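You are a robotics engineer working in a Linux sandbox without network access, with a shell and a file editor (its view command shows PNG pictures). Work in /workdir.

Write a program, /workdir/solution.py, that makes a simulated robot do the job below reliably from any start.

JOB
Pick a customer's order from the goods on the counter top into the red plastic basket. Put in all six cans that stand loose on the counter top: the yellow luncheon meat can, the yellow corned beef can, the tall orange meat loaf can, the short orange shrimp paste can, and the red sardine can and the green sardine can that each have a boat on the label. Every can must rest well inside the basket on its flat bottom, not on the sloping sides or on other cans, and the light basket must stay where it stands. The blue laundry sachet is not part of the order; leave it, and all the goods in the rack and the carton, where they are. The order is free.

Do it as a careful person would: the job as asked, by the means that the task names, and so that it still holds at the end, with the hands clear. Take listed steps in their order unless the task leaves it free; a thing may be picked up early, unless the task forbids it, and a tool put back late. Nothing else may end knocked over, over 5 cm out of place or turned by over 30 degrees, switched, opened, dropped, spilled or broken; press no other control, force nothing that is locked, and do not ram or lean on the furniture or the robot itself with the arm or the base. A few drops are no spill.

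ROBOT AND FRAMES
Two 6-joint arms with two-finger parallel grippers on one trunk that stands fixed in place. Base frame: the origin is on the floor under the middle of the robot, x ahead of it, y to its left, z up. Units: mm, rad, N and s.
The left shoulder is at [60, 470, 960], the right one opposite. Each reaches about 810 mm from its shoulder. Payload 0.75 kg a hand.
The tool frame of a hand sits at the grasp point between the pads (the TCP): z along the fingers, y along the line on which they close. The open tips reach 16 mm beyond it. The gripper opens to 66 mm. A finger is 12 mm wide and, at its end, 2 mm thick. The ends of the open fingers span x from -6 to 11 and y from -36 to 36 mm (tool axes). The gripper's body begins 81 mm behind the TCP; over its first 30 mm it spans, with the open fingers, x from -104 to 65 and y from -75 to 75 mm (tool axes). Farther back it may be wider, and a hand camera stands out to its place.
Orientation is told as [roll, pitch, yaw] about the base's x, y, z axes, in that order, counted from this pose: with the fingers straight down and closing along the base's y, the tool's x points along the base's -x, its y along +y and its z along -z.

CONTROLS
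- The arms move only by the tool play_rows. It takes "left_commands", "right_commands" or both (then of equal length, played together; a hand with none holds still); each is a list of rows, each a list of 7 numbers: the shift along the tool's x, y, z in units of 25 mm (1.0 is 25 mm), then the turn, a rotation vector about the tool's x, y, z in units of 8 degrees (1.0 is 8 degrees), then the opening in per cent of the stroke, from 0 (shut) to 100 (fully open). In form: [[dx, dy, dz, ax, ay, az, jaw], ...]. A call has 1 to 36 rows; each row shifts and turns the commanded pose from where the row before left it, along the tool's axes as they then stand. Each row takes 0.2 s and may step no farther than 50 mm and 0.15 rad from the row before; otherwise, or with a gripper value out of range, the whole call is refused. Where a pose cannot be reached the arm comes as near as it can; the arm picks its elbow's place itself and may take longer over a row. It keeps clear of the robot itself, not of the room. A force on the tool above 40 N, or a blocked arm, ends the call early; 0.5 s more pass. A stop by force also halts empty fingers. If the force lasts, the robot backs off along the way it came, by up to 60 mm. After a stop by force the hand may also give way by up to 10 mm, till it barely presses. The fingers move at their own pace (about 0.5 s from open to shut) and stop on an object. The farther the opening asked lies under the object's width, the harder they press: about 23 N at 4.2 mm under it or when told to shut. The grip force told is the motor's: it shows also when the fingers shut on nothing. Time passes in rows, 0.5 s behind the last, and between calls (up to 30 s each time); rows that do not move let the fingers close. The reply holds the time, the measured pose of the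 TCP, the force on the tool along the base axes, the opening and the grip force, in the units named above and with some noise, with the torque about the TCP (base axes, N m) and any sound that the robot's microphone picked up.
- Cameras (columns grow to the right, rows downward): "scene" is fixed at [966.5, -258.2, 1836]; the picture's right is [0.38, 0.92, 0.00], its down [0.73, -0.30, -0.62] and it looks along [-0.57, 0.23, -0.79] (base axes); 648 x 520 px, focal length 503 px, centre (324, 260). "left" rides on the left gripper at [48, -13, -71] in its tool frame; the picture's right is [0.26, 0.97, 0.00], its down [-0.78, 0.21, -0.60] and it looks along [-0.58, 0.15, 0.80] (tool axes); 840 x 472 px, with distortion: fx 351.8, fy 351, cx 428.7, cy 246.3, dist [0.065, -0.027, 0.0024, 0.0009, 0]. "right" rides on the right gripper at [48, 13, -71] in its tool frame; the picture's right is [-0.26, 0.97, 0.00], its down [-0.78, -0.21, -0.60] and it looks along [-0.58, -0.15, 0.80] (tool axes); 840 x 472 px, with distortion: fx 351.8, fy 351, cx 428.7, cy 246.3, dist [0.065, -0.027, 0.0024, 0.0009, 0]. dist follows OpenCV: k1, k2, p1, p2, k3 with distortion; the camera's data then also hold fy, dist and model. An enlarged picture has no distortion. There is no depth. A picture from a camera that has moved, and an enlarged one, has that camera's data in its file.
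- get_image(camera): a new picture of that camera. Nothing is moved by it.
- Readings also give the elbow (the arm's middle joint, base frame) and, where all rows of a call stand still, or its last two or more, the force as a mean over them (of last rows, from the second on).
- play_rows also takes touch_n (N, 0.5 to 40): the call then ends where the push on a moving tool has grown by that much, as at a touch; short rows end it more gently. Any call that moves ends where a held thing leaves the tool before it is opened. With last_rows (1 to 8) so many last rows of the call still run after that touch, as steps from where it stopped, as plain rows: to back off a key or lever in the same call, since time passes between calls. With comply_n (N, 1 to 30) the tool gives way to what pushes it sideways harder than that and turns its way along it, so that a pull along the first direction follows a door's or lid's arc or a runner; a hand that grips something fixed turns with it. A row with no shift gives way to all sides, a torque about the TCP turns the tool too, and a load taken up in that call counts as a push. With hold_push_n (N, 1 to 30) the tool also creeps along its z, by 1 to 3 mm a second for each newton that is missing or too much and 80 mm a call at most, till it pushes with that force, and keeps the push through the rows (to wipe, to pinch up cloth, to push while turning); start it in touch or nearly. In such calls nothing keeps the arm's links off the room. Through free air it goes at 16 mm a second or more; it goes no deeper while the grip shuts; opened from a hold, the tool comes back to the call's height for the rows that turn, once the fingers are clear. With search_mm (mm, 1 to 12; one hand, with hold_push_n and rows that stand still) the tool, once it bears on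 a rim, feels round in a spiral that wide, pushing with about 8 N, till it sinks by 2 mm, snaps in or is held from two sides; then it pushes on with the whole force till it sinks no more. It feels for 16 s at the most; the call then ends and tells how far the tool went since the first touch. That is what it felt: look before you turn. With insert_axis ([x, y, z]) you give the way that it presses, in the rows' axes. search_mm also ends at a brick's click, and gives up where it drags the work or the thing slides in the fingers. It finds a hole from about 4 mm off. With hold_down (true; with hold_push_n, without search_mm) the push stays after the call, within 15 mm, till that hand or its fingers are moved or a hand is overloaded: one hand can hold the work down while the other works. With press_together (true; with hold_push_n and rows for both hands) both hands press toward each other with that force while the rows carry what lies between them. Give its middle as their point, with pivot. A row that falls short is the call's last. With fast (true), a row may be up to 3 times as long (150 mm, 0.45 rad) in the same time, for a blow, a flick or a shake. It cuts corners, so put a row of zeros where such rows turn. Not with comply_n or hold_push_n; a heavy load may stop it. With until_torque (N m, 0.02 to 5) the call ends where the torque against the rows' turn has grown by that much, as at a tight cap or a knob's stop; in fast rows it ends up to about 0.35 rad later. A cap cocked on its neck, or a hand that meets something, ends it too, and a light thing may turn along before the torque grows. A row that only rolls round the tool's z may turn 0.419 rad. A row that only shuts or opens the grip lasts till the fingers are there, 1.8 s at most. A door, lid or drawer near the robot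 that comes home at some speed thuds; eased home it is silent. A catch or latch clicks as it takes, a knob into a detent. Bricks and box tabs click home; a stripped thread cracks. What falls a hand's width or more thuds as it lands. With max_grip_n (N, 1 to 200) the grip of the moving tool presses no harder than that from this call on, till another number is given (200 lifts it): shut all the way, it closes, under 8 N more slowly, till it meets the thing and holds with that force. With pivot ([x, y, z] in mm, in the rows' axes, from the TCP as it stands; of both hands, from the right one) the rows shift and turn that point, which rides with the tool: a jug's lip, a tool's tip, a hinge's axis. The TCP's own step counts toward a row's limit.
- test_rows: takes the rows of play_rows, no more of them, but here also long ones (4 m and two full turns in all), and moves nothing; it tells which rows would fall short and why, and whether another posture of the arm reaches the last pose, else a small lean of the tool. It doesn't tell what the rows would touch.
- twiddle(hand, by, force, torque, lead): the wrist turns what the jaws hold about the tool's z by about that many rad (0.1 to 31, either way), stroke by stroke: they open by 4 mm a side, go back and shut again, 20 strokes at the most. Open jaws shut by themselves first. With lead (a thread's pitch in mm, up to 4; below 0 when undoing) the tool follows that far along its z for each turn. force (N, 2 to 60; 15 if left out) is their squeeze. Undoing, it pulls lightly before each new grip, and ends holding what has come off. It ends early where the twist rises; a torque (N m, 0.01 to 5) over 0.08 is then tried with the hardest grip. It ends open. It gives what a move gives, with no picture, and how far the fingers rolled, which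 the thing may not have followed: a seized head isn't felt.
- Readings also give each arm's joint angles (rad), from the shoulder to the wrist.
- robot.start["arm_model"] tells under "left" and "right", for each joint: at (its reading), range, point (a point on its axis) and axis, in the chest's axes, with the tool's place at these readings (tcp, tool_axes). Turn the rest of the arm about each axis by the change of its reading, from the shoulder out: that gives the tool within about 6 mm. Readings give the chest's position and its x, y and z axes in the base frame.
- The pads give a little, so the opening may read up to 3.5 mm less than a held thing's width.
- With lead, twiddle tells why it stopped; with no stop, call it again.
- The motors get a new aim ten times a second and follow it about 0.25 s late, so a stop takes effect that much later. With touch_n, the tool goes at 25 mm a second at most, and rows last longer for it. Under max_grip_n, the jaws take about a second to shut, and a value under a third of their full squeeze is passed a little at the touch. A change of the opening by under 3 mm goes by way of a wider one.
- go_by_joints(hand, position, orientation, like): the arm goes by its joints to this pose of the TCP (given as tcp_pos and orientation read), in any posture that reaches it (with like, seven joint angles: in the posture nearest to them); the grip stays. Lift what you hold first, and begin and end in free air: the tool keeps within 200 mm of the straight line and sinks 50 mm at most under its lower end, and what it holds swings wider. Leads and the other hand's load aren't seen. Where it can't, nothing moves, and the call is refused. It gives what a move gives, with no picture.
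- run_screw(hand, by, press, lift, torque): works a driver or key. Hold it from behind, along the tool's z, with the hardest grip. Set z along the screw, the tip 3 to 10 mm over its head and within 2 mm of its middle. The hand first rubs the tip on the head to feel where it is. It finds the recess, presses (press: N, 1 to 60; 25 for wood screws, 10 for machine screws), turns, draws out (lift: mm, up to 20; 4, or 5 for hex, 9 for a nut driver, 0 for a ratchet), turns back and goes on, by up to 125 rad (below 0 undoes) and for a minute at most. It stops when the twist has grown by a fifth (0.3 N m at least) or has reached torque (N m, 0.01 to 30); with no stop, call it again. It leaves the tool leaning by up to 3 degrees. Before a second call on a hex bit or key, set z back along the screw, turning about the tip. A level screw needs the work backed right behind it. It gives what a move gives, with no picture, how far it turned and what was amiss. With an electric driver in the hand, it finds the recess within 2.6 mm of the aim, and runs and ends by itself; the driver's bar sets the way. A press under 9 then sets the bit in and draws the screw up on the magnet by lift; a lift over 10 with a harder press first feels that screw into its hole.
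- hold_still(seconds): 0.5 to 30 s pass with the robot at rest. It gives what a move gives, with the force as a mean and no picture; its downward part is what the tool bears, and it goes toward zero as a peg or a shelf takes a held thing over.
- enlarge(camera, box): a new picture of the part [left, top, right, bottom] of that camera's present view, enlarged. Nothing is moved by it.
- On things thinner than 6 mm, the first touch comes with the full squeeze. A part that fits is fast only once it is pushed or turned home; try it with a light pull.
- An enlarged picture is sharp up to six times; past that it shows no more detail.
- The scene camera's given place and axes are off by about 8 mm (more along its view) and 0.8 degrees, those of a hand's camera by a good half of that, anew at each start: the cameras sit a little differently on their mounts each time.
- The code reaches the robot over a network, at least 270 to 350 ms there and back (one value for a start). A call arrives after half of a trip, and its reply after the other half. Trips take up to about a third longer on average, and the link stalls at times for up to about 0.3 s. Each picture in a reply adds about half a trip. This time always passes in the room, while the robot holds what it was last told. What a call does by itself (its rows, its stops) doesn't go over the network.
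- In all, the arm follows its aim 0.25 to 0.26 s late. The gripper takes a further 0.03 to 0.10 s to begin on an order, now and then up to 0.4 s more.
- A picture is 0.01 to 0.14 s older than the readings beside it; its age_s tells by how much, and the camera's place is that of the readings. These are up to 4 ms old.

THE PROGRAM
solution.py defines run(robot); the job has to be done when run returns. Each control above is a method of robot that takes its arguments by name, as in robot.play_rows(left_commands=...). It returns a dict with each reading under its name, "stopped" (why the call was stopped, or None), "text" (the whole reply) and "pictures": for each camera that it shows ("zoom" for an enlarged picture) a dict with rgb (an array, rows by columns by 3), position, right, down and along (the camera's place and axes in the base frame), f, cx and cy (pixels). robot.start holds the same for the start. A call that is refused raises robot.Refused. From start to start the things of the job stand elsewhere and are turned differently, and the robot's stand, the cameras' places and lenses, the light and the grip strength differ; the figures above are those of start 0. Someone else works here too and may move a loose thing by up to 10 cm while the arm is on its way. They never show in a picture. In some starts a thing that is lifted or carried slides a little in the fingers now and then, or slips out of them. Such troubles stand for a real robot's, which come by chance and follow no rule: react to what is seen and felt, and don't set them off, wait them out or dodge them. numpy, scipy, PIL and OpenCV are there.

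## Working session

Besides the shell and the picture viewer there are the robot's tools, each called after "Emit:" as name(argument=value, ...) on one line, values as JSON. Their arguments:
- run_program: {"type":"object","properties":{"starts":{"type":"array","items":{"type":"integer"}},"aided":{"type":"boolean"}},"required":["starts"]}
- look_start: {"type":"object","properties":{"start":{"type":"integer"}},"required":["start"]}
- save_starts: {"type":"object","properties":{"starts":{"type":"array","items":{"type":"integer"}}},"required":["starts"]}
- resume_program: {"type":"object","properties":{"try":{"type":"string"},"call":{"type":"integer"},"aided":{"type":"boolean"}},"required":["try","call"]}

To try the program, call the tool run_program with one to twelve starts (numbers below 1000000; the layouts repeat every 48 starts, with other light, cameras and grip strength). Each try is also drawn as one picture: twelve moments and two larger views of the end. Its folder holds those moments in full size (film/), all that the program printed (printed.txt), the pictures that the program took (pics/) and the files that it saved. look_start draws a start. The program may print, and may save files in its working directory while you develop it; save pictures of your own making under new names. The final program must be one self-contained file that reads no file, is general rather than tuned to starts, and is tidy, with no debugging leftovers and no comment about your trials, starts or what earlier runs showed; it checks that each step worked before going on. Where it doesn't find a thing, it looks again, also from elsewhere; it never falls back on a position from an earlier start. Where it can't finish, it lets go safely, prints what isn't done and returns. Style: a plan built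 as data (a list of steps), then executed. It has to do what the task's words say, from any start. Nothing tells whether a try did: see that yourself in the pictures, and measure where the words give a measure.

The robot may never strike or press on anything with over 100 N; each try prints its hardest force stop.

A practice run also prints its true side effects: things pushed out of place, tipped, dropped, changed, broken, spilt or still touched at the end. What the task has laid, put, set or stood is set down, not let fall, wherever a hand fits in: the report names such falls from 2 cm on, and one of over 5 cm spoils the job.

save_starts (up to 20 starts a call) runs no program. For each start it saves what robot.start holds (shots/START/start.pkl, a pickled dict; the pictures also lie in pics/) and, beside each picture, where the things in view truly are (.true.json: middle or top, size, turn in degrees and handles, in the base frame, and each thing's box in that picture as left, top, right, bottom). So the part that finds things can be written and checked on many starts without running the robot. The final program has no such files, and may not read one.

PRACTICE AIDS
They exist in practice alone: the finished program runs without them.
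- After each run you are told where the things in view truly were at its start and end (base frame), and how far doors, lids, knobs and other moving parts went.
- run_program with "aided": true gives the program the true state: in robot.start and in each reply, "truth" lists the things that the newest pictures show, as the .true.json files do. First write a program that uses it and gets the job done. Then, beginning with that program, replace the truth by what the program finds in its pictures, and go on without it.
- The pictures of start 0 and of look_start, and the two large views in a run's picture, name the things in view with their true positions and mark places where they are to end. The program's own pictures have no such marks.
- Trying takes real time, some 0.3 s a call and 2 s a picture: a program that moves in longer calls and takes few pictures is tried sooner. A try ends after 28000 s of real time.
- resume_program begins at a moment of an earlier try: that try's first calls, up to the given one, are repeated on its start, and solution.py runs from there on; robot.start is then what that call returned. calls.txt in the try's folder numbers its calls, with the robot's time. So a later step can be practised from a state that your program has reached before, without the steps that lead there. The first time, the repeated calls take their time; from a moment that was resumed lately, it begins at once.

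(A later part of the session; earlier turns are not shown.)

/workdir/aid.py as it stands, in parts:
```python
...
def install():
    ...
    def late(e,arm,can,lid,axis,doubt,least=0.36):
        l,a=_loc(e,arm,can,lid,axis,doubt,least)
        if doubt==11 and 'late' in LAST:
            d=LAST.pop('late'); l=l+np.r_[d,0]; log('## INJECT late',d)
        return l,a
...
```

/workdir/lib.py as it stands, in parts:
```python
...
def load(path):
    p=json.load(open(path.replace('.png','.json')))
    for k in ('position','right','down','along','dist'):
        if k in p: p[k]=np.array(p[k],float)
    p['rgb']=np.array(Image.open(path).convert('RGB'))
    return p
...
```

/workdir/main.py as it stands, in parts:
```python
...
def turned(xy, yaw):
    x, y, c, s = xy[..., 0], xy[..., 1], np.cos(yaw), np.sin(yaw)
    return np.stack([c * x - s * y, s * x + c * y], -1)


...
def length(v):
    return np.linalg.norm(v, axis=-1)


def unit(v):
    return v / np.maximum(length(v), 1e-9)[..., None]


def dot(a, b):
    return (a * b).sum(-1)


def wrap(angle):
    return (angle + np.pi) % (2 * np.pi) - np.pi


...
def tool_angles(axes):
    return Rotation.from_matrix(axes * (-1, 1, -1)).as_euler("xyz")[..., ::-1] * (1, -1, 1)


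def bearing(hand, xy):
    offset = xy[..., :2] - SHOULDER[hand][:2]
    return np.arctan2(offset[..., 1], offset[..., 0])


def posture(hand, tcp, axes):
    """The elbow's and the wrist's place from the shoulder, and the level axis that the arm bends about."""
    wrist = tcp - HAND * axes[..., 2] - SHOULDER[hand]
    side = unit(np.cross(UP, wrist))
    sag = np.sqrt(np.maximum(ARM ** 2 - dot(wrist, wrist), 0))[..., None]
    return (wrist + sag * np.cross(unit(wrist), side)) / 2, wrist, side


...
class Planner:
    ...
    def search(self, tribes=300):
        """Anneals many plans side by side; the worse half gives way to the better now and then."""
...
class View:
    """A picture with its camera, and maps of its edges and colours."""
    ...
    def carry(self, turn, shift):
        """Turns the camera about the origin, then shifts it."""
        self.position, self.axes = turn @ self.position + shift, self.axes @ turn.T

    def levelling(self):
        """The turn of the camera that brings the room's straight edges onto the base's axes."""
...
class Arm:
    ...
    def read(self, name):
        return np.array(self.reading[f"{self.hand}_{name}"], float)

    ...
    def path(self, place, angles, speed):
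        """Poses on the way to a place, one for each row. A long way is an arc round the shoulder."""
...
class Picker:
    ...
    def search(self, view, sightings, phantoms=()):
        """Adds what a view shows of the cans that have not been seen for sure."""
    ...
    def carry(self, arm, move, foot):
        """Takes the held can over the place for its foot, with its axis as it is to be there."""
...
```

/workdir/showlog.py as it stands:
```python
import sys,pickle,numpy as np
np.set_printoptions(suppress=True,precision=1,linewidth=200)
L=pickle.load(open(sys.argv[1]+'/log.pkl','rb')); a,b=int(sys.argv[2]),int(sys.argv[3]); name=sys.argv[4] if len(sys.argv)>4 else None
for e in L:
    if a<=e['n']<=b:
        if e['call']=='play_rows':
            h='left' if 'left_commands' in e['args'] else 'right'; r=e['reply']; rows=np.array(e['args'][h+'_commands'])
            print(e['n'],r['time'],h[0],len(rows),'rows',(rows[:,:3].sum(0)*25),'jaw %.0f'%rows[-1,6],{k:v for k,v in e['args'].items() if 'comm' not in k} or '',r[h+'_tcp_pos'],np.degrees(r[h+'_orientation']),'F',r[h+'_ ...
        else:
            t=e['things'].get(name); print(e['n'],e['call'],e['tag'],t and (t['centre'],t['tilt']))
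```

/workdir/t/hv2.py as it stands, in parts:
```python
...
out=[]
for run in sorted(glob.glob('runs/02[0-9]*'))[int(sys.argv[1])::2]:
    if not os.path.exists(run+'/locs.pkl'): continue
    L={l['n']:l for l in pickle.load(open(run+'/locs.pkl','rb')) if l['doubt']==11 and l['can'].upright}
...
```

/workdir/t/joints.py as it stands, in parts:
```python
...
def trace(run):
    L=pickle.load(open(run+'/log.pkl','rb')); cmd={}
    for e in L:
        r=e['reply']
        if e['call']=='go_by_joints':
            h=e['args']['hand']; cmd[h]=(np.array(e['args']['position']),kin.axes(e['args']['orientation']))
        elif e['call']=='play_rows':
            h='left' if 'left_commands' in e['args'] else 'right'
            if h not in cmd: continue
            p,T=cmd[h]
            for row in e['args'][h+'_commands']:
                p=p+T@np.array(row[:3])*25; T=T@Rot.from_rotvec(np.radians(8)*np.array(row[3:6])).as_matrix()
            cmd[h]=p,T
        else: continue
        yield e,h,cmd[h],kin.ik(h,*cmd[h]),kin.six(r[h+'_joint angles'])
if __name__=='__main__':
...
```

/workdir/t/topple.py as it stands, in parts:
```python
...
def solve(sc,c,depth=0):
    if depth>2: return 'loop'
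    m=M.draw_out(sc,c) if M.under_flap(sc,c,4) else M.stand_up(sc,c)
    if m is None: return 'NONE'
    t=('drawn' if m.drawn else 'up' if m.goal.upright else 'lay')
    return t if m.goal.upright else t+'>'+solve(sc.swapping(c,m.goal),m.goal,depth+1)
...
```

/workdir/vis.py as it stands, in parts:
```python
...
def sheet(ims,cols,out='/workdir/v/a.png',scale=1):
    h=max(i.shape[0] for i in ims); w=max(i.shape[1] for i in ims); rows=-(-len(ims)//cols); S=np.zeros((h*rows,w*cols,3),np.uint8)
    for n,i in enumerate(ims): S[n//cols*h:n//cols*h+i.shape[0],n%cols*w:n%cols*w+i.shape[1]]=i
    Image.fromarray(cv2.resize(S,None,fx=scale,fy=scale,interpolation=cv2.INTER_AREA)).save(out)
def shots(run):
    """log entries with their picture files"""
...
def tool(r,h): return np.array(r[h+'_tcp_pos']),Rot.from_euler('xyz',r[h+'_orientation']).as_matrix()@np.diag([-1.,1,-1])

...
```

View /workdir/v/a.png

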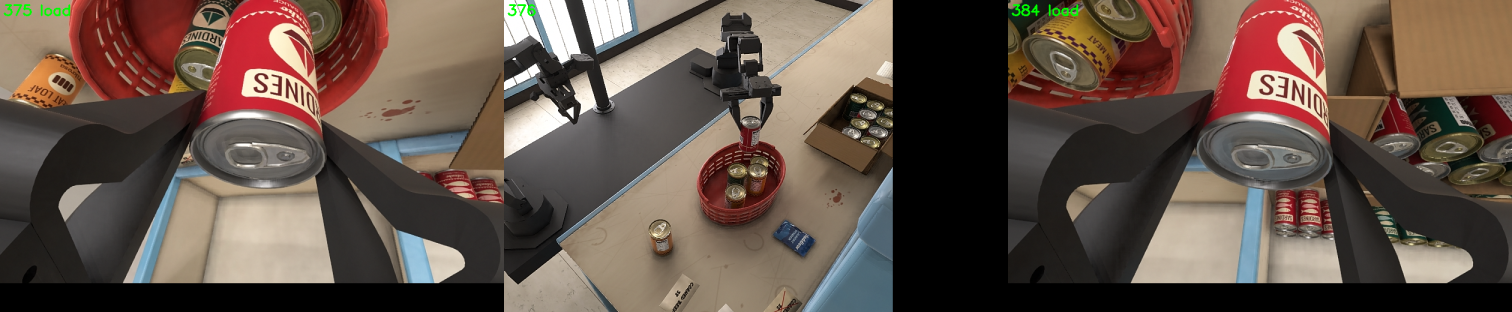

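```bash
cd /workdir && python - <<'E'
import pickle,numpy as np
L=pickle.load(open('runs/025_start55/log.pkl','rb')); last={}
for e in L:
    for n in('shrimp paste can','luncheon meat can','basket'):
        t=e['things'].get(n)
        if t and e['n']>100 and e['n']<480:
            c=np.array(t['centre'])
            if n not in last or np.linalg.norm(c-last[n])>3: print(e['n'],e['call'],n,c,t.get('tilt')); last[n]=c
E
grep SURVEY runs/025_start55/notes.txt | cut -c1-230 | sed -n 4,12p; awk '/^MOVE 112/,/^MOVE 148/' runs/025_start55/notes.txt | cut -c1-200;  python showlog.py runs/025_start55 126 138 | cut -c1-200
```

```text
101 get_image shrimp paste can [532.  37. 975.] 3
101 get_image luncheon meat can [279. 253. 964.] 0
101 get_image basket [503. -25. 963.] 0
102 play_rows shrimp paste can [534.  38. 951.] 2
125 play_rows luncheon meat can [ 280.  258. 1076.] 1
127 play_rows luncheon meat can [ 557.   -8. 1073.] 1
130 play_rows luncheon meat can [ 557.   -9. 1053.] 1
131 play_rows luncheon meat can [ 556.   -9. 1026.] 1
132 play_rows shrimp paste can [504.  61. 950.] 0
132 play_rows luncheon meat can [549.  -5. 981.] 27
134 play_rows luncheon meat can [551.  -5. 974.] 29
135 play_rows luncheon meat can [531.   8. 967.] 0
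460 play_rows luncheon meat can [535.   9. 967.] 0
462 play_rows luncheon meat can [546.  15. 967.] 0
471 play_rows luncheon meat can [ 539.    9. 1084.] 11
473 play_rows luncheon meat can [ 353. -215. 1087.] 1
476 play_rows luncheon meat can [ 353. -215.  983.] 1
478 play_rows luncheon meat can [ 355. -213.  964.] 0
SURVEY 112 t281 cpu140 short[535, 41]P e4; yellow[370, 436] e15; red[506, 193] e5; yellow[268, 258] e11; orange[466, -298] e8; green[347, -342] e9 | scores [0.98, 0.98, 0.88, 0.82, 0.8, 0.68]
SURVEY 148 t360 cpu165 yellow[370, 436] e15; red[506, 193] e5; orange[466, -298] e8; green[347, -342] e9; short[535, 41]P e37; yellow[558, -27]P e44 | scores [0.98, 0.89, 0.8, 0.68, 0.63, 0.56]
SURVEY 172 t427 cpu195 yellow[370, 436] e15; red[506, 193] e5; green[340, -342] e7; orange[466, -298] e8; short[535, 41]P e37; yellow[558, -27]P e44 | scores [0.97, 0.89, 0.89, 0.8, 0.63, 0.55]
SURVEY 190 t480 cpu222 yellow[370, 436] e15; red[506, 193] e5; green[336, -341] e8; orange[466, -298] e8; short[535, 41]P e37; yellow[557, -27]P e44 | scores [0.97, 0.89, 0.88, 0.8, 0.63, 0.56]
SURVEY 212 t547 cpu250 green[337, -340] e7; red[506, 193] e5; yellow[370, 436] e15; orange[466, -298] e8; short[535, 41]P e37; yellow[557, -27]P e44 | scores [0.9, 0.89, 0.88, 0.8, 0.63, 0.55]
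SURVEY 248 t637 cpu283 red[506, 193] e5; green[337, -341] e7; orange[466, -298] e8; yellow[316, 51] e8; short[535, 41]P e37; yellow[557, -27]P e44 | scores [0.89, 0.88, 0.79, 0.72, 0.63, 0.55]
SURVEY 276 t709 cpu313 yellow[317, 50] e9; red[506, 193] e5; green[336, -340] e7; orange[466, -298] e8; yellow[557, -27]P e44; short[535, 41]P e37 | scores [0.94, 0.89, 0.88, 0.8, 0.7, 0.63]
SURVEY 321 t816 cpu354 yellow[533, -92]P e4; red[506, 193] e5; green[337, -340] e7; orange[466, -298] e8; yellow[557, -27]P e44; short[535, 41]P e37 | scores [1.02, 0.89, 0.89, 0.8, 0.71, 0.63]
SURVEY 362 t901 cpu380 green[487, -27]P e3; yellow[533, -92]P e4; red[506, 193] e5; orange[466, -298] e8; yellow[557, -27]P e44; short[535, 41]P e37 | scores [0.97, 0.96, 0.89, 0.8, 0.65, 0.63]
MOVE 112 t281 left yellow[268, 258] [-60.  53.   0.] -> yellow[554, -23]P [-30.  53.   0.] depth 14.0 0.0  
   loc 114 d11 clear 0.73 moved [ 13.6 -12.2   1.5] lid-tcp [ 97.7   3.4 -97.5] err [-3.   0.1  1.5] ('seen-true', array([-2.1, -6.7,  1.2]))
   loc 119 d7 clear 0.78 moved [ 1.9 10.8  2.6] lid-tcp [  4.4   5.4 -25.6] err [-0.3  0.5  1.6] ('seen-true', array([0.5, 4.5, 3.8]))
   loc 121 d4 clear 0.79 moved [ 0.1 -0.  -0.3] lid-tcp [ 13.1   1.2 -27.7] err [-1.3 -0.4 -0.1] ('seen-true', array([0.7, 4.6, 3.5]))
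   loc 123 d4 clear 0.73 moved [ 0.4 -0.7 -1.5] lid-tcp [ 1.5 -3.  11.1] err [0.9 1.5 1.4] ('seen-true', array([0.8, 4.9, 2. ]))
   shut 124 w 52.5 F [-1.9  4.   7.2]
   load 126 clear 0.79 foot moved [ 0.4  0.4 -0.1] axis [-0.2 -0.5 -0. ]  err [-0.5  1.   1.3] w 52.5 ('true-read', array([ 0.7, -2. , -6.1]), 'tilt', 1)
   load 128 clear 0.88 foot moved [-0.   0.7 -0.3] axis [ 0.1 -0.7 -0. ]  err [ 0.7  0.7 -0.6] w 52.5 ('true-read', array([ 6.6,  5.3, -8.1]), 'tilt', 1)
   load 133 clear 0.31 foot moved [ 0.6  4.5 20.2] axis [-1.  -2.7 -0.1]  err [-0.7 -0.8 -1.3] w 52.7 ('true-read', array([-2.1, 10.9, -2.5]), 'tilt', 27)
   open 134 place [554.9 -17.8 931. ] err [ 3.6 -4.5 12.7] F [ 11.5 -15.9  11.7]
  look_at 144 [502.6 -29. ] None
SURVEY 148 t360 cpu165 yellow[370, 436] e15; red[506, 193] e5; orange[466, -298] e8; green[347, -342] e9; short[535, 41]P e37; yellow[558, -27]P e44 | scores [0.98, 0.89, 0.8, 0.68, 0.63, 0.56]
PLAN 148 cpu174 [('r', 'green', 'green[533, -92]P'), ('l', 'yellow', 'yellow[320, 55]'), ('r', 'yellow', 'yellow[488, -26]P'), ('l', 'red', 'red[473, 37]P'), ('r', 'orange', 'orange[467, -89]P')]
MOVE 148 t360 right green[347, -342] [20. 28.  0.] -> green[533, -92]P [20. 28.  0.] depth 14.0 0.0  
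126 get_image load None
127 317.0 l 18 rows [-202.5    5.7  320.5] jaw 0  [551.1, -12.9, 1113.2] [ -2.5 -57.  -27.5] F [-19.5, 23.6, -12.4] 52.5 
128 get_image load None
129 get_image  None
130 322.7 l 3 rows [ -2.8   1.6 -11.3] jaw 0  [550.7, -14.0, 1092.6] [ -2.2 -56.4 -27.6] F [24.5, -28.7, 7.1] 52.5 
131 324.4 l 4 rows [23.1  0.5 15.3] jaw 0  [549.3, -14.0, 1065.8] [ -2.3 -56.5 -27.6] F [21.9, -25.4, 4.0] 52.5 
132 326.4 l 6 rows [68.3  1.3 49.4] jaw 0  [550.6, -15.6, 1015.6] [ -2.2 -57.1 -27.9] F [1.6, -3.7, 5.9] 52.7 
133 get_image load None
134 329.8 l 5 rows [19.8  1.8 11.1] jaw 0  [552.4, -16.3, 1006.8] [ -2.3 -58.9 -28.2] F [11.5, -15.9, 11.7] 52.7 
135 331.2 l 2 rows [0. 0. 0.] jaw 91  [550.8, -14.4, 998.0] [ -2.7 -57.9 -27.5] F [0.3, -1.3, 3.5] 59.8 
136 333.1 l 5 rows [-82.3  -2.3 -51.8] jaw 91  [550.1, -13.7, 1069.7] [ -2.3 -57.7 -28. ] F [-7.8, 9.2, -7.5] 59.8 
137 334.3 l 2 rows [-1.  -1.1  3.1] jaw 100  [550.8, -13.8, 1087.1] [ -2.2 -57.1 -28. ] F [-18.5, 21.8, -7.9] 65.6 
138 339.1 l 19 rows [ 387.7 -215.8 -317.7] jaw 100  [88.6, 255.9, 1119.3] [ -0.6  -8.7 -81.6] F [2.4, -10.6, 7.2] 65.6 
```

```bash
cd /workdir && head -c 1500 t/hover.py; cat t/place.py; cat > t/hov2.py <<'E'
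import sys; sys.path.insert(0,'/workdir')
from vis import *
ims=[]
for run in sys.argv[1:]:
    for e in shots(run):
        h=list(e['pics'])[0]
        if e['tag']=='load':
            p,T=tool(e['reply'],h); b=e['things']['basket']['centre']
            if np.linalg.norm(p[:2]-b[:2])<110 and p[2]>1060:
                im=lib.load(e['file'])['rgb'].copy(); cv2.putText(im,'%d tilt %.0f'%(e['n'],np.degrees(M.tool_angles(T)[1])),(5,30),0,1,(0,255,0),2); ims.append(im)
sheet(ims[:12],3,scale=.6)
E
python t/hov2.py runs/024_start30 runs/024_start33
```

```text
import sys; sys.path.insert(0,'/workdir')
from vis import *
run=sys.argv[1]
E=[e for e in shots(run) if e['tag']=='load']
ims=[]
for e in E:
    h=list(e['pics'])[0]; p=np.array(e['reply'][h+'_tcp_pos']); b=e['things']['basket']
    if np.hypot(*(p[:2]-b['centre'][:2]))<130 and p[2]>1050:
        im=lib.load(e['file'])['rgb'].copy(); cv2.putText(im,str(e['n']),(5,25),0,0.8,(255,255,0),2); ims.append(im)
sheet(ims,3,scale=0.6)
import sys,re,pickle,numpy as np; sys.path.insert(0,'/workdir')
import main as M
np.set_printoptions(suppress=True,precision=1,linewidth=200)
rows=[]
for run in sys.argv[1:]:
    L=pickle.load(open(run+'/log.pkl','rb')); N=open(run+'/notes.txt').read().split('\n'); move=None
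    for l in N:
        if l.startswith('FIX'): b=np.array(re.search(r'basket \[([^\]]*)\]',l).group(1).split(),float); byaw=float(re.search(r'basket \[[^\]]*\] (\S+)',l).group(1))
        if l.startswith('MOVE'):
            m=re.search(r'(left|right) .* -> (\w+)\[(-?\d+), (-?\d+)\]P \[([^\]]*)\]',l); move=m and (m.group(1),m.group(2),np.array(m.group(3,4),float),np.array(m.group(5).split(),float)); read=None
        if l.startswith('!!'): move=None
        if l.startswith('   open') and move: read=np.array(re.search(r'place \[([^\]]*)\]',l).group(1).split(),float)
        if l.startswith('SURVEY') and move:
            T=L[int(l.split()[1])-1]['truth'] or []; T=[t for e in L[int(l.split()[1])-5:int(l.split()[1])] for t in e['truth'] or []]
            C=np.array([t['centre'] for t in T if t['name'].endswith(' can')]); B=[t for t in T if t['name']=='plastic basket'][0]
            c=C[M.length(C[:,:2]-move[2]).argmin()][:2]; tb=np.array([*B['centre'][:2],np.radians(B['yaw'])])
            e=(c-tb[:2])-(move[2]-b); planned=M.depth_inside(np.r_[b,np.radians(byaw)],M.FLOOR_AXES,move[2])-27; got=M.depth_inside(tb,M.FLOOR_AXES,c)-27
            br=M.bearing(move[0],move[2]); s=1 if move[0]=='left' else -1
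            rows.append((s,move[3][1],s*(move[3][0]-np.degrees(br)),M.length(move[2]-M.SHOULDER[move[0]][:2]),*M.turned(e,-br)*(1,s),planned,got,*M.turned(read[:2]-move[2],-br)*(1,s)))
            if len(sys.argv)<4: print(run,move[0],move[1],np.array(rows[-1]))
            move=None
R=np.array(rows); print('n',len(R),'radial/tangential error mean',R[:,4:6].mean(0),'sd',R[:,4:6].std(0),'max',M.length(R[:,4:6]).max().round(1)); print('read miss mean',R[:,8:].mean(0),'sd',R[:,8:].std(0))
print('planned wall',np.sort(R[:,6])[:12],'\ngot',np.sort(R[:,7])[:12])
X=np.c_[np.ones(len(R)),(R[:,1]-35)/20,R[:,2]/30,(R[:,3]-650)/50]; co=np.linalg.lstsq(X,R[:,4:6],rcond=None)[0]; print(co.T,(R[:,4:6]-X@co).std(0))
```

View /workdir/v/a.png

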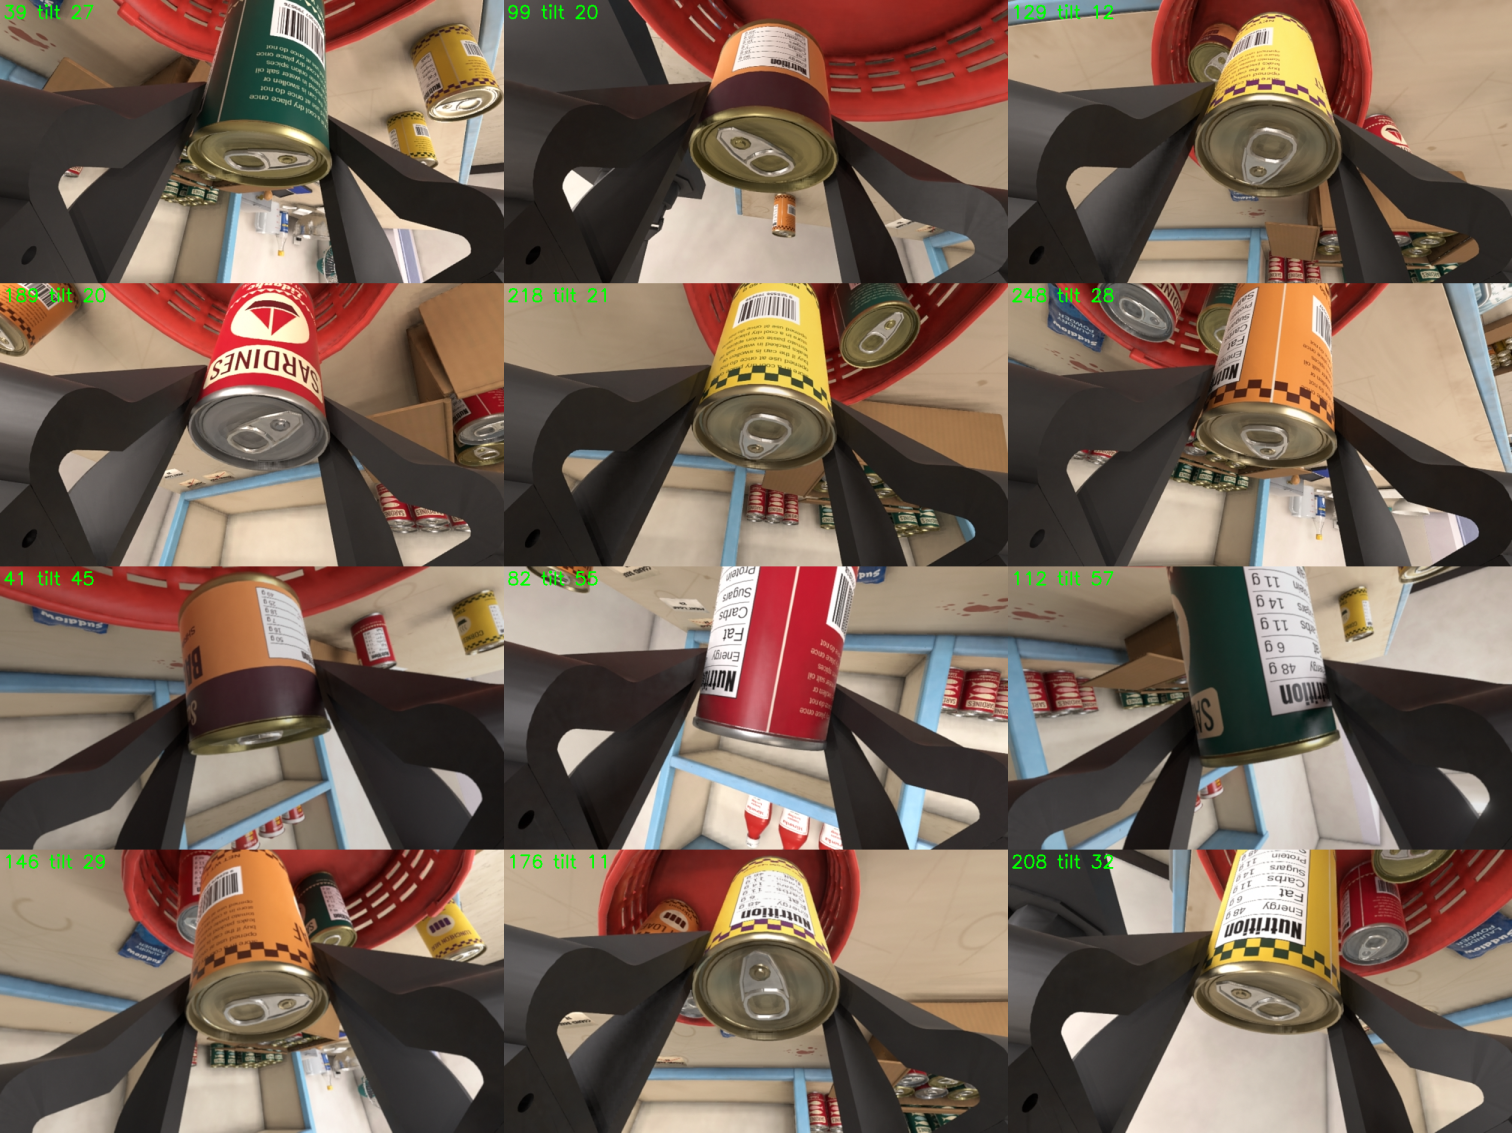

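```bash
cd /workdir && cat > t/lev.py <<'E'
import sys,re; sys.path.insert(0,'/workdir')
from vis import *
def vec(s): return np.array(s.replace(',',' ').split(),float)
out=[]
for run in sorted(glob.glob('runs/02[0-9]*'))[int(sys.argv[1])::2]:
    if not os.path.exists(run+'/locs.pkl'): continue
    L={l['n']:l for l in pickle.load(open(run+'/locs.pkl','rb'))}; E={e['n']:e for e in shots(run)}
    N=open(run+'/notes.txt').read().split('\n'); cur=None
    def level(n,h,twist,mount,kind):
        e=E[n]; p,T=tool(e['reply'],h); T=T@twist; v=M.View(lib.load(e['file'])); v.position,v.axes=mount; v.carry(T,p)
        return dict(w=Rot.from_matrix(v.levelling()).as_rotvec(),tcp=p,axes=T,q=np.array(e['reply'][h+'_joint angles']))
    for l in N:
        if l.startswith('FIX'):
            m=re.search(r"'left': array\(\[([^\]]*)\]\), 'right': array\(\[([^\]]*)\]",l); drift=dict(left=vec(m.group(1)),right=vec(m.group(2)))
            m=re.search(r'basket \[([^\]]*)\] \S+ \(array\(\[([^\]]*)\]',l); boff=vec(m.group(1))-vec(m.group(2))
        if l.startswith('MOVE'):
            m=re.search(r'(left|right) (\w+)\[(-?\d+), (-?\d+)\] \[([^\]]*)\] -> (\w+)\[(-?\d+), (-?\d+)\](P?) \[([^\]]*)\]',l)
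            cur=m and 'slant' not in l and dict(run=run,hand=m.group(1),kind=m.group(2),xy=np.array(m.group(3,4),float),goal=np.array(m.group(7,8),float),P=bool(m.group(9)),pick=vec(m.group(5)),place=vec(m.group(10)),locs=[],loads=[],drift=drift[m.group(1)],boff=boff)
        if l.startswith('!!') or l.startswith('## INJECT late'): cur=None
        if not cur: continue
        if l.startswith('   loc'):
            m=re.search(r'loc (\d+) d(\d+) clear (\S+) moved \[([^\]]*)\].*array\(\[([^\]]*)\]',l)
            if m: cur['locs'].append((int(m.group(1)),int(m.group(2)),vec(m.group(4)),vec(m.group(5))))
        if l.startswith('   load'):
            m=re.search(r"load (\d+) .*array\(\[([^\]]*)\]\), 'tilt', (\d+)",l)
            if m: cur['loads'].append((int(m.group(1)),vec(m.group(2)),int(m.group(3))))
        if l.startswith('   open') and len(cur['loads'])==3 and cur['locs'] and cur['locs'][0][1]==11:
            n=cur['locs'][-1][0]; h=cur['hand']; twist=tool(E[n]['reply'],h)[1].T@L[n]['axes']
            cur['lev']=[level(k,h,twist,L[n]['mount'],cur['kind']) for k in (cur['locs'][0][0],cur['locs'][1][0],cur['loads'][0][0],cur['loads'][1][0],cur['loads'][2][0])]
            out.append(cur); cur=None
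pickle.dump(out,open(f'v/lev{sys.argv[1]}.pkl','wb'))
E
(python t/lev.py 0 & python t/lev.py 1; wait) 2>&1 | tail; cat > t/lev2.py <<'E'
import sys; sys.path.insert(0,'/workdir')
from vis import *
np.set_printoptions(precision=2)
D=pickle.load(open('v/lev0.pkl','rb'))+pickle.load(open('v/lev1.pkl','rb'))
D=[d for d in D if M.length(d['loads'][2][1])<30 and d['loads'][2][2]<6]
print(len(D))
F={};Y=[]
def add(k,v): F.setdefault(k,[]).append(v)
for d in D:
    h=d['hand']; s=np.array([1,1 if h=='left' else -1]); br=M.bearing(h,d['goal']); bp=M.bearing(h,d['xy']); R=lambda v,b=br:M.turned(v[:2],-b)*s
    Y.append(R(d['loads'][2][1][:2]+d['drift'][:2]+d['boff']))
    add('shift',R(-sum(l[2] for l in d['locs'][1:]),bp))
    add('first',R(-d['locs'][0][2],bp))
    H=(54 if d['kind']=='short' else 87.5)-14
    for name,k,b in(('ov',0,bp),('st',1,bp),('lift',2,bp),('hover',3,br),('low',4,br)):
        v=d['lev'][k]; foot=v['tcp']-H*M.UP; wrist=v['tcp']-200*v['axes'][:,2]
        add(name,R(np.cross(v['w'],foot-wrist),b)); add(name+'w',np.degrees(v['w']))
Y=np.array(Y);F={k:np.array(v) for k,v in F.items()}
print('raw mean',Y.mean(0),'sd',Y.std(0),' current',(Y-0.8*F['shift']).mean(0),(Y-0.8*F['shift']).std(0),np.sort(M.length(Y-0.8*F['shift']))[-5:])
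print('w sd',{k:F[k].std(0) for k in F if k.endswith('w')})
for ks in(['shift'],['hover'],['low'],['shift','hover'],['shift','hover','lift'],['shift','hover','lift','ov'],['shift','hover','lift','ov','first'],['hover','ov','first']):
    o=[];res=[]
    for a in range(2):
        X=np.c_[np.ones(len(Y)),np.array([F[k][:,a] for k in ks]).T]; c=np.linalg.lstsq(X,Y[:,a],rcond=None)[0]; r=Y[:,a]-X@c; o.append('%s sd %.2f'%(c,r.std())); res.append(r)
    print(ks,*o,np.sort(np.hypot(*res))[-4:])
E
python t/lev2.py
```

```text
121
raw mean [-1.12 -0.66] sd [1.7  4.32]  current [-2.83  0.34] [2.34 3.09] [ 9.56  9.64 14.77 16.16 19.32]
w sd {'ovw': array([0.33, 0.75, 0.7 ]), 'stw': array([1.04, 1.25, 1.9 ]), 'liftw': array([0.86, 1.  , 1.42]), 'hoverw': array([1.  , 1.45, 1.77]), 'low': array([ 9.7 , 10.53]), 'loww': array([1.9 , 2.41, 3.06])}
['shift'] [-1.44  0.15] sd 1.66 [0.28 0.75] sd 3.09 [ 8.11  9.16  9.7  19.16]
['hover'] [-1.05  0.05] sd 1.67 [-0.59  0.19] sd 4.19 [11.54 11.55 12.35 13.45]
['low'] [-1.13  0.02] sd 1.69 [-0.6   0.08] sd 4.25 [12.12 12.6  13.23 14.71]
['shift', 'hover'] [-1.47  0.21  0.08] sd 1.59 [0.31 0.74 0.15] sd 2.96 [ 7.99  8.17  9.16 17.86]
['shift', 'hover', 'lift'] [-1.63  0.27  0.1  -0.12] sd 1.49 [ 0.5   0.88  0.17 -0.31] sd 2.74 [ 6.93  7.28  8.83 15.49]
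['shift', 'hover', 'lift', 'ov'] [-1.62  0.27  0.1  -0.12  0.  ] sd 1.49 [ 0.41  0.93  0.17 -0.34  0.29] sd 2.70 [ 6.66  6.92  8.62 15.42]
['shift', 'hover', 'lift', 'ov', 'first'] [-1.47  0.28  0.1  -0.12 -0.    0.04] sd 1.47 [ 0.33  0.92  0.17 -0.34  0.29  0.05] sd 2.69 [ 6.85  6.87  8.1  15.37]
['hover', 'ov', 'first'] [-0.96  0.06 -0.02  0.03] sd 1.66 [-0.48  0.19 -0.42  0.07] sd 4.11 [10.97 11.78 11.81 12.85]
```

```bash
cd /workdir && cat > t/lev3.py <<'E'
import sys; sys.path.insert(0,'/workdir')
from vis import *
np.set_printoptions(precision=2)
D=pickle.load(open('v/lev0.pkl','rb'))+pickle.load(open('v/lev1.pkl','rb'))
D=[d for d in D if M.length(d['loads'][2][1])<30 and d['loads'][2][2]<6]
F={};Y=[]
def add(k,v): F.setdefault(k,[]).append(v)
for d in D:
    h=d['hand']; sg=1 if h=='left' else -1; s=np.array([1,sg]); br=M.bearing(h,d['goal']); bp=M.bearing(h,d['xy']); R=lambda v,b=br:M.turned(v[:2],-b)*s
    Y.append(R(d['loads'][2][1][:2]+d['drift'][:2]+d['boff'])[1])
    add('shift',R(-sum(l[2] for l in d['locs'][1:]),bp)[1]); add('first',R(-d['locs'][0][2],bp)[1])
    for name,k,b in(('pick',1,bp),('place',4,br)):
        v=d['lev'][k]; el,wr,side=M.posture(h,v['tcp'],v['axes']); fore=M.unit(wr-el); z=v['axes'][:,2]
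        tq=np.dot(np.cross(z,-M.UP),fore); lever=R(np.cross(fore,200*z-60*M.UP),b)[1]
        add(name+'lin',tq*lever/100); add(name+'sgn',np.tanh(tq/.03)*lever/100); add(name+'lev',lever/100*sg)
        add(name+'q4',v['q'][4]*sg)
    add('swing',np.sign(M.wrap(br-bp))*sg); add('swingl',M.wrap(br-bp)*sg)
Y=np.array(Y);F={k:np.array(v) for k,v in F.items()}
for ks in(['shift'],['shift','picklin','placelin'],['shift','picksgn','placesgn'],['shift','picksgn','placesgn','picklin','placelin'],['shift','swing'],['shift','swingl'],['shift','first'],['shift','pickq4','placeq4'],['shift','picklev','placelev']):
    X=np.c_[np.ones(len(Y)),np.array([F[k] for k in ks]).T]; c=np.linalg.lstsq(X,Y,rcond=None)[0]; r=Y-X@c
    print(ks,c,'sd %.2f'%r.std(),np.sort(abs(r))[-5:])
r=Y-.75*F['shift']
for i in np.argsort(-abs(r))[:8]: d=D[i]; print(d['run'],d['hand'],d['kind'],d['xy'],d['pick'],d['goal'],d['place'],'Y %.1f shift %.1f'%(Y[i],F['shift'][i]),d['drift'],d['boff'])
E
python t/lev3.py
```

```text
['shift'] [0.28 0.75] sd 3.09 [ 7.08  8.1   8.29  9.7  17.96]
['shift', 'picklin', 'placelin'] [ 0.29  0.75 -0.02  0.14] sd 3.09 [ 7.18  7.92  8.41  9.59 17.87]
['shift', 'picksgn', 'placesgn'] [ 0.27  0.75 -0.06 -0.  ] sd 3.09 [ 7.16  7.96  8.37  9.59 17.87]
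['shift', 'picksgn', 'placesgn', 'picklin', 'placelin'] [ 0.29  0.75 -0.12 -0.09  0.39  0.51] sd 3.08 [ 7.27  7.48  8.41  9.35 17.95]
['shift', 'swing'] [ 0.08  0.76 -0.31] sd 3.08 [ 6.97  8.13  8.62  9.16 18.15]
['shift', 'swingl'] [-0.02  0.76 -0.87] sd 3.07 [ 7.15  7.94  8.57  9.01 18.07]
['shift', 'first'] [0.21 0.75 0.04] sd 3.08 [ 7.31  8.24  8.61  9.29 17.96]
['shift', 'pickq4', 'placeq4'] [ 0.27  0.75  2.04 -3.67] sd 2.60 [ 5.7   6.62  7.39 11.67 12.93]
['shift', 'picklev', 'placelev'] [-1.99  0.77 -1.91  2.89] sd 3.00 [ 7.23  8.47  8.78  8.81 16.45]
runs/023_start26 right short [ 595. -154.] [80. 53.  0.] [395. -80.] [ 0. 53.  0.] Y -10.8 shift 9.2 [ 3.3 -5.7  0. ] [ 0.2 -1.6]
runs/023_start26 left green [ 404. -108.] [-60.  47.   0.] [558.  94.] [-10.  47.   0.] Y -12.9 shift -4.7 [-3.3  5.7  0. ] [ 0.2 -1.6]
runs/023_start28 left yellow [375. 457.] [-50.  47.   0.] [534.  74.] [ 0. 47.  0.] Y 12.7 shift 5.5 [ 0.2 -0.6  0. ] [ 1.1 -4. ]
runs/023_start27 right yellow [380.  85.] [50. 35.  0.] [377. -88.] [120.  35.   0.] Y 6.6 shift -2.4 [ 2.6 -1.8  0. ] [-2.1 -2. ]
runs/025_start57 left yellow [389. 330.] [-40.  53.   0.] [594.  53.] [-10.  53.   0.] Y 7.1 shift -0.4 [-0.4 -4.3  0. ] [ 0.1 -1. ]
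runs/024_start28 left yellow [367. 443.] [-60.  47.   0.] [534.  74.] [ 0. 47.  0.] Y 11.1 shift 5.1 [ 0.5 -0.3  0. ] [ 0.7 -4.4]
runs/025_start28 left green [ 380. -125.] [-50.  47.   0.] [531.  68.] [-10.  47.   0.] Y 10.2 shift 5.7 [ 0.2 -0.4  0. ] [ 1.1 -4.1]
runs/023_start19 right orange [ 413. -345.] [20. 28.  0.] [431.  15.] [20. 28.  0.] Y 3.0 shift -3.4 [-2.1  5.1  0. ] [-5.1  0.6]
```

```bash
cd /workdir && cat > t/lev4.py <<'E'
import sys; sys.path.insert(0,'/workdir')
from vis import *
np.set_printoptions(precision=2)
D=pickle.load(open('v/lev0.pkl','rb'))+pickle.load(open('v/lev1.pkl','rb'))
D=[d for d in D if M.length(d['loads'][2][1])<30 and d['loads'][2][2]<6]
TW={}
def twist(run,h):
    if (run,h) not in TW:
        l=[l for l in pickle.load(open(run+'/locs.pkl','rb')) if l['hand']==h][0]; E=[e for e in shots(run) if e['n']==l['n']][0]
        TW[run,h]=Rot.from_matrix(tool(E['reply'],h)[1].T@l['axes']).as_rotvec()
    return TW[run,h]
F={};Y=[]
def add(k,v): F.setdefault(k,[]).append(v)
for d in D:
    h=d['hand']; sg=1 if h=='left' else -1; s=np.array([1,sg]); br=M.bearing(h,d['goal']); bp=M.bearing(h,d['xy']); R=lambda v,b=br:M.turned(v[:2],-b)*s
    Y.append(R(d['loads'][2][1][:2]+d['drift'][:2]+d['boff'])[1])
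    add('shift',R(-sum(l[2] for l in d['locs'][1:]),bp)[1]); add('first',R(-d['locs'][0][2],bp)[1]); w=twist(d['run'],h)
    G={}
    for name,k,b in(('ov',0,bp),('pick',1,bp),('place',4,br)):
        v=d['lev'][k]; el,wr,side=M.posture(h,v['tcp'],v['axes']); fore=M.unit(wr-el); z=v['axes'][:,2]; hinge=M.unit(np.cross(fore,z)); hinge*=np.sign(hinge@side)
        arm=200*z-(60 if name!='ov' else 0)*M.UP
        if name=='ov': co=np.linalg.solve(np.c_[fore,hinge,z],v['axes']@w)
        G[name]=dict(r4=co[0]*R(np.cross(fore,arm),b)[1],r5=co[1]*R(np.cross(hinge,arm),b)[1],g5=R(np.cross(hinge,arm),b)[1]/57.3,q4=v['q'][4]*sg,
                     tx=R(np.cross(v['axes'][:,0]*w[0],arm),b)[1],ty=R(np.cross(v['axes'][:,1]*w[1],arm),b)[1],tz=R(np.cross(v['axes'][:,2]*w[2],arm),b)[1],ask=M.wrap(M.tool_angles(v['axes'])[0]-b)*sg,
                     zs=R(z,b)[1],xs=R(v['axes'][:,0],b)[1])
    for k in G['ov']: add('P'+k,G['place'][k]-G['ov'][k]); add('K'+k,G['pick'][k]-G['ov'][k])
Y=np.array(Y);F={k:np.array(v) for k,v in F.items()}
def reg(Y,ks):
    X=np.c_[np.array([F[k] for k in ks]).T]; c=np.linalg.lstsq(X,Y,rcond=None)[0]; r=Y-X@c
    print(ks,c,'sd %.2f'%r.std(),np.sort(abs(r))[-5:])
print('shift sd',F['shift'].std())
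for ks in('r4','r5','g5','q4','r4 r5 g5','tx ty tz','tx ty tz q4','r4 r5 g5 q4','ask','zs','zs xs'):
    ks=ks.split(); print('--'); reg(F['shift'],['K'+k for k in ks]); reg(Y,['shift']+[a+k for k in ks for a in 'PK'])
E
python t/lev4.py
```

```text
shift sd 4.032806554651977
--
['Kr4'] [0.2] sd 4.02 [ 9.13 10.15 11.12 12.85 12.93]
['shift', 'Pr4', 'Kr4'] [ 0.74  0.47 -0.08] sd 3.01 [ 6.99  7.74  8.35  9.   17.93]
--
['Kr5'] [0.72] sd 3.72 [ 8.8   8.84  9.05 10.3  12.85]
['shift', 'Pr5', 'Kr5'] [ 0.85  1.25 -0.72] sd 1.79 [4.35 4.59 4.62 5.17 6.01]
--
['Kg5'] [-0.72] sd 3.98 [ 8.44  9.09 10.44 11.76 15.36]
['shift', 'Pg5', 'Kg5'] [ 0.72 -0.37 -0.4 ] sd 3.03 [ 7.18  7.91  8.44  8.99 17.14]
--
['Kq4'] [-0.52] sd 4.03 [ 9.2  10.23 10.93 13.3  13.8 ]
['shift', 'Pq4', 'Kq4'] [ 0.74 -3.38  2.36] sd 2.62 [ 6.07  6.81  7.26 11.45 12.53]
--
['Kr4', 'Kr5', 'Kg5'] [ 0.09  0.93 -1.16] sd 3.53 [ 8.17  8.3   9.07  9.13 10.91]
['shift', 'Pr4', 'Kr4', 'Pr5', 'Kr5', 'Pg5', 'Kg5'] [ 0.9   0.7  -0.53  1.21 -0.85  0.33  0.14] sd 1.70 [4.05 4.24 4.3  4.76 5.22]
--
['Ktx', 'Kty', 'Ktz'] [-0.62 -0.69 -1.19] sd 3.28 [ 9.33  9.41  9.49 10.06 11.44]
['shift', 'Ptx', 'Ktx', 'Pty', 'Kty', 'Ptz', 'Ktz'] [ 0.78 -0.43  0.32 -0.66  0.49  0.99 -1.3 ] sd 2.31 [ 4.9   4.93  6.    6.04 10.1 ]
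--
['Ktx', 'Kty', 'Ktz', 'Kq4'] [-0.63 -0.74 -1.16  0.83] sd 3.27 [ 8.83  9.41  9.52  9.96 10.92]
['shift', 'Ptx', 'Ktx', 'Pty', 'Kty', 'Ptz', 'Ktz', 'Pq4', 'Kq4'] [ 0.74 -0.62  0.35 -0.5   0.28  1.87 -2.04 -2.33  1.41] sd 2.12 [4.37 4.45 5.27 8.07 8.74]
--
['Kr4', 'Kr5', 'Kg5', 'Kq4'] [ 0.05  1.   -1.24  1.24] sd 3.51 [8.31 8.32 8.91 9.47 9.91]
['shift', 'Pr4', 'Kr4', 'Pr5', 'Kr5', 'Pg5', 'Kg5', 'Pq4', 'Kq4'] [ 0.92  0.82 -0.65  1.31 -0.92  0.34  0.08  1.07  0.18] sd 1.67 [3.29 4.07 4.27 4.68 5.58]
--
['Kask'] [-2.29] sd 3.95 [ 9.01  9.08 10.03 11.48 14.73]
['shift', 'Pask', 'Kask'] [ 0.73 -0.32 -0.28] sd 3.08 [ 7.43  7.99  8.68  9.37 17.46]
--
['Kzs'] [-4.74] sd 3.94 [ 8.93  9.18  9.69 10.88 15.54]
['shift', 'Pzs', 'Kzs'] [ 0.73 -0.88 -0.63] sd 3.08 [ 7.55  7.91  8.78  9.23 17.37]
--
['Kzs', 'Kxs'] [-7.61 -2.49] sd 3.93 [ 9.11  9.22  9.51 10.67 16.03]
['shift', 'Pzs', 'Kzs', 'Pxs', 'Kxs'] [ 0.73 -1.52 -1.18 -0.41 -0.4 ] sd 3.08 [ 7.63  7.86  8.84  9.16 17.33]
```

```bash
cd /workdir && cat > t/lev5.py <<'E'
exec(open('t/lev4.py').read().split('F={};Y=[]')[0])
F={};Y={}
def add(k,v,T=F): T.setdefault(k,[]).append(v)
for d in D:
    h=d['hand']; sg=1 if h=='left' else -1; s=np.array([1,sg,1]); br=M.bearing(h,d['goal']); bp=M.bearing(h,d['xy']); R=lambda v,b=br:np.r_[M.turned(v[:2],-b),v[2]]*s
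    off=d['drift']+np.r_[d['boff'],0]
    add('place',R(d['loads'][2][1]+off),Y); add('pick',R(-d['locs'][-1][3]+off,bp),Y); add('ov',R(-d['locs'][0][3]+off,bp),Y)
    add('shift',R(-sum(l[2] for l in d['locs'][1:]),bp)); w=twist(d['run'],h)
    for name,k,b in(('ov',0,bp),('pick',1,bp),('place',4,br)):
        v=d['lev'][k]; el,wr,side=M.posture(h,v['tcp'],v['axes']); fore=M.unit(wr-el); z=v['axes'][:,2]; hinge=M.unit(np.cross(fore,z)); hinge*=np.sign(hinge@side)
        arm=200*z-(60 if name=='place' else 0)*M.UP
        if name=='ov': co=np.linalg.solve(np.c_[fore,hinge,z],v['axes']@w); add('co',np.degrees(co))
        tw=v['axes']@w
        # what the joint model adds to the present one (turn about the TCP)
        for n,c,ax in(('4',co[0],fore),('5',co[1],hinge),('6',co[2],z)): add(name+n,c*R(np.cross(ax,arm),b))
        add(name+'tw',R(np.cross(tw,arm-200*z),b))
        add(name+'g',R(np.cross(hinge,arm),b)/57.3); add(name+'w',np.degrees(v['w'])); add(name+'dw',np.degrees(co[0]*fore+co[1]*hinge+co[2]*z-tw))
F={k:np.array(v) for k,v in F.items()}; Y={k:np.array(v) for k,v in Y.items()}
print('co mean',F['co'].mean(0),'sd',F['co'].std(0))
def reg(name,y,X):
    X=np.c_[np.ones(len(y)),np.array(X).T]; c=np.linalg.lstsq(X,y,rcond=None)[0]; r=y-X@c
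    print(name,'mean %.1f sd %.2f'%(y.mean(),y.std()),c,'sd %.2f'%r.std(),np.sort(abs(r))[-3:])
for P in('ov','pick','place'):
    for a in range(3):
        base=lambda n:(F['ov'+n][:,a] if a<2 and P!='ov' else 0)
        reg(P+' '+'rtz'[a],Y[P][:,a]+F[P+'tw'][:,a],[F[P+n][:,a]-base(n) for n in '45g'])
for P in('pick','place'):
    for a in range(3):
        k=abs(F[P+'w'][:,a])<6; reg(P+' w%d'%a,F[P+'w'][k,a],[F[P+'dw'][k,a]])
E
python t/lev5.py
```

```text
co mean [ 0.18 -0.13  0.47] sd [2.24 1.45 2.  ]
ov r mean -3.3 sd 1.79 [ 0.76 -3.24  0.16  1.25] sd 1.61 [3.7  4.09 4.14]
ov t mean 0.5 sd 3.39 [  0.82   0.15  -7.51 -43.02] sd 3.00 [ 8.4   9.06 10.25]
ov z mean 1.4 sd 1.77 [1.82 5.44 0.86 0.47] sd 1.13 [2.62 2.97 3.08]
pick r mean -1.2 sd 2.86 [-1.39  1.99  0.79 -0.28] sd 1.89 [4.23 5.67 8.23]
pick t mean -0.8 sd 4.94 [-0.51  1.03  1.67  0.09] sd 3.43 [ 7.55  8.5  10.  ]
pick z mean -0.5 sd 3.16 [0.05 0.9  0.98 0.68] sd 1.34 [3.37 4.04 7.24]
place r mean -0.9 sd 1.73 [-1.19 -0.    0.75 -0.3 ] sd 1.49 [3.29 3.82 6.03]
place t mean -0.2 sd 3.09 [-0.39  0.77  0.86  0.44] sd 2.33 [5.38 5.75 8.26]
place z mean -1.7 sd 3.60 [0.31 0.88 1.01 1.28] sd 1.90 [5.49 5.72 6.22]
pick w0 mean 0.1 sd 1.04 [0.1  1.03] sd 0.56 [1.43 1.45 3.59]
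pick w1 mean -0.2 sd 1.25 [0.01 1.06] sd 0.77 [2.68 2.78 4.07]
pick w2 mean 0.0 sd 1.90 [0.02 1.22] sd 0.91 [2.61 3.09 3.62]
place w0 mean 0.1 sd 1.30 [-0.02  0.56] sd 1.19 [4.79 4.8  5.33]
place w1 mean -0.2 sd 1.47 [-0.23  0.71] sd 1.31 [3.38 3.79 6.01]
place w2 mean -0.1 sd 2.36 [-0.07  0.81] sd 2.12 [5.17 5.56 5.98]
```

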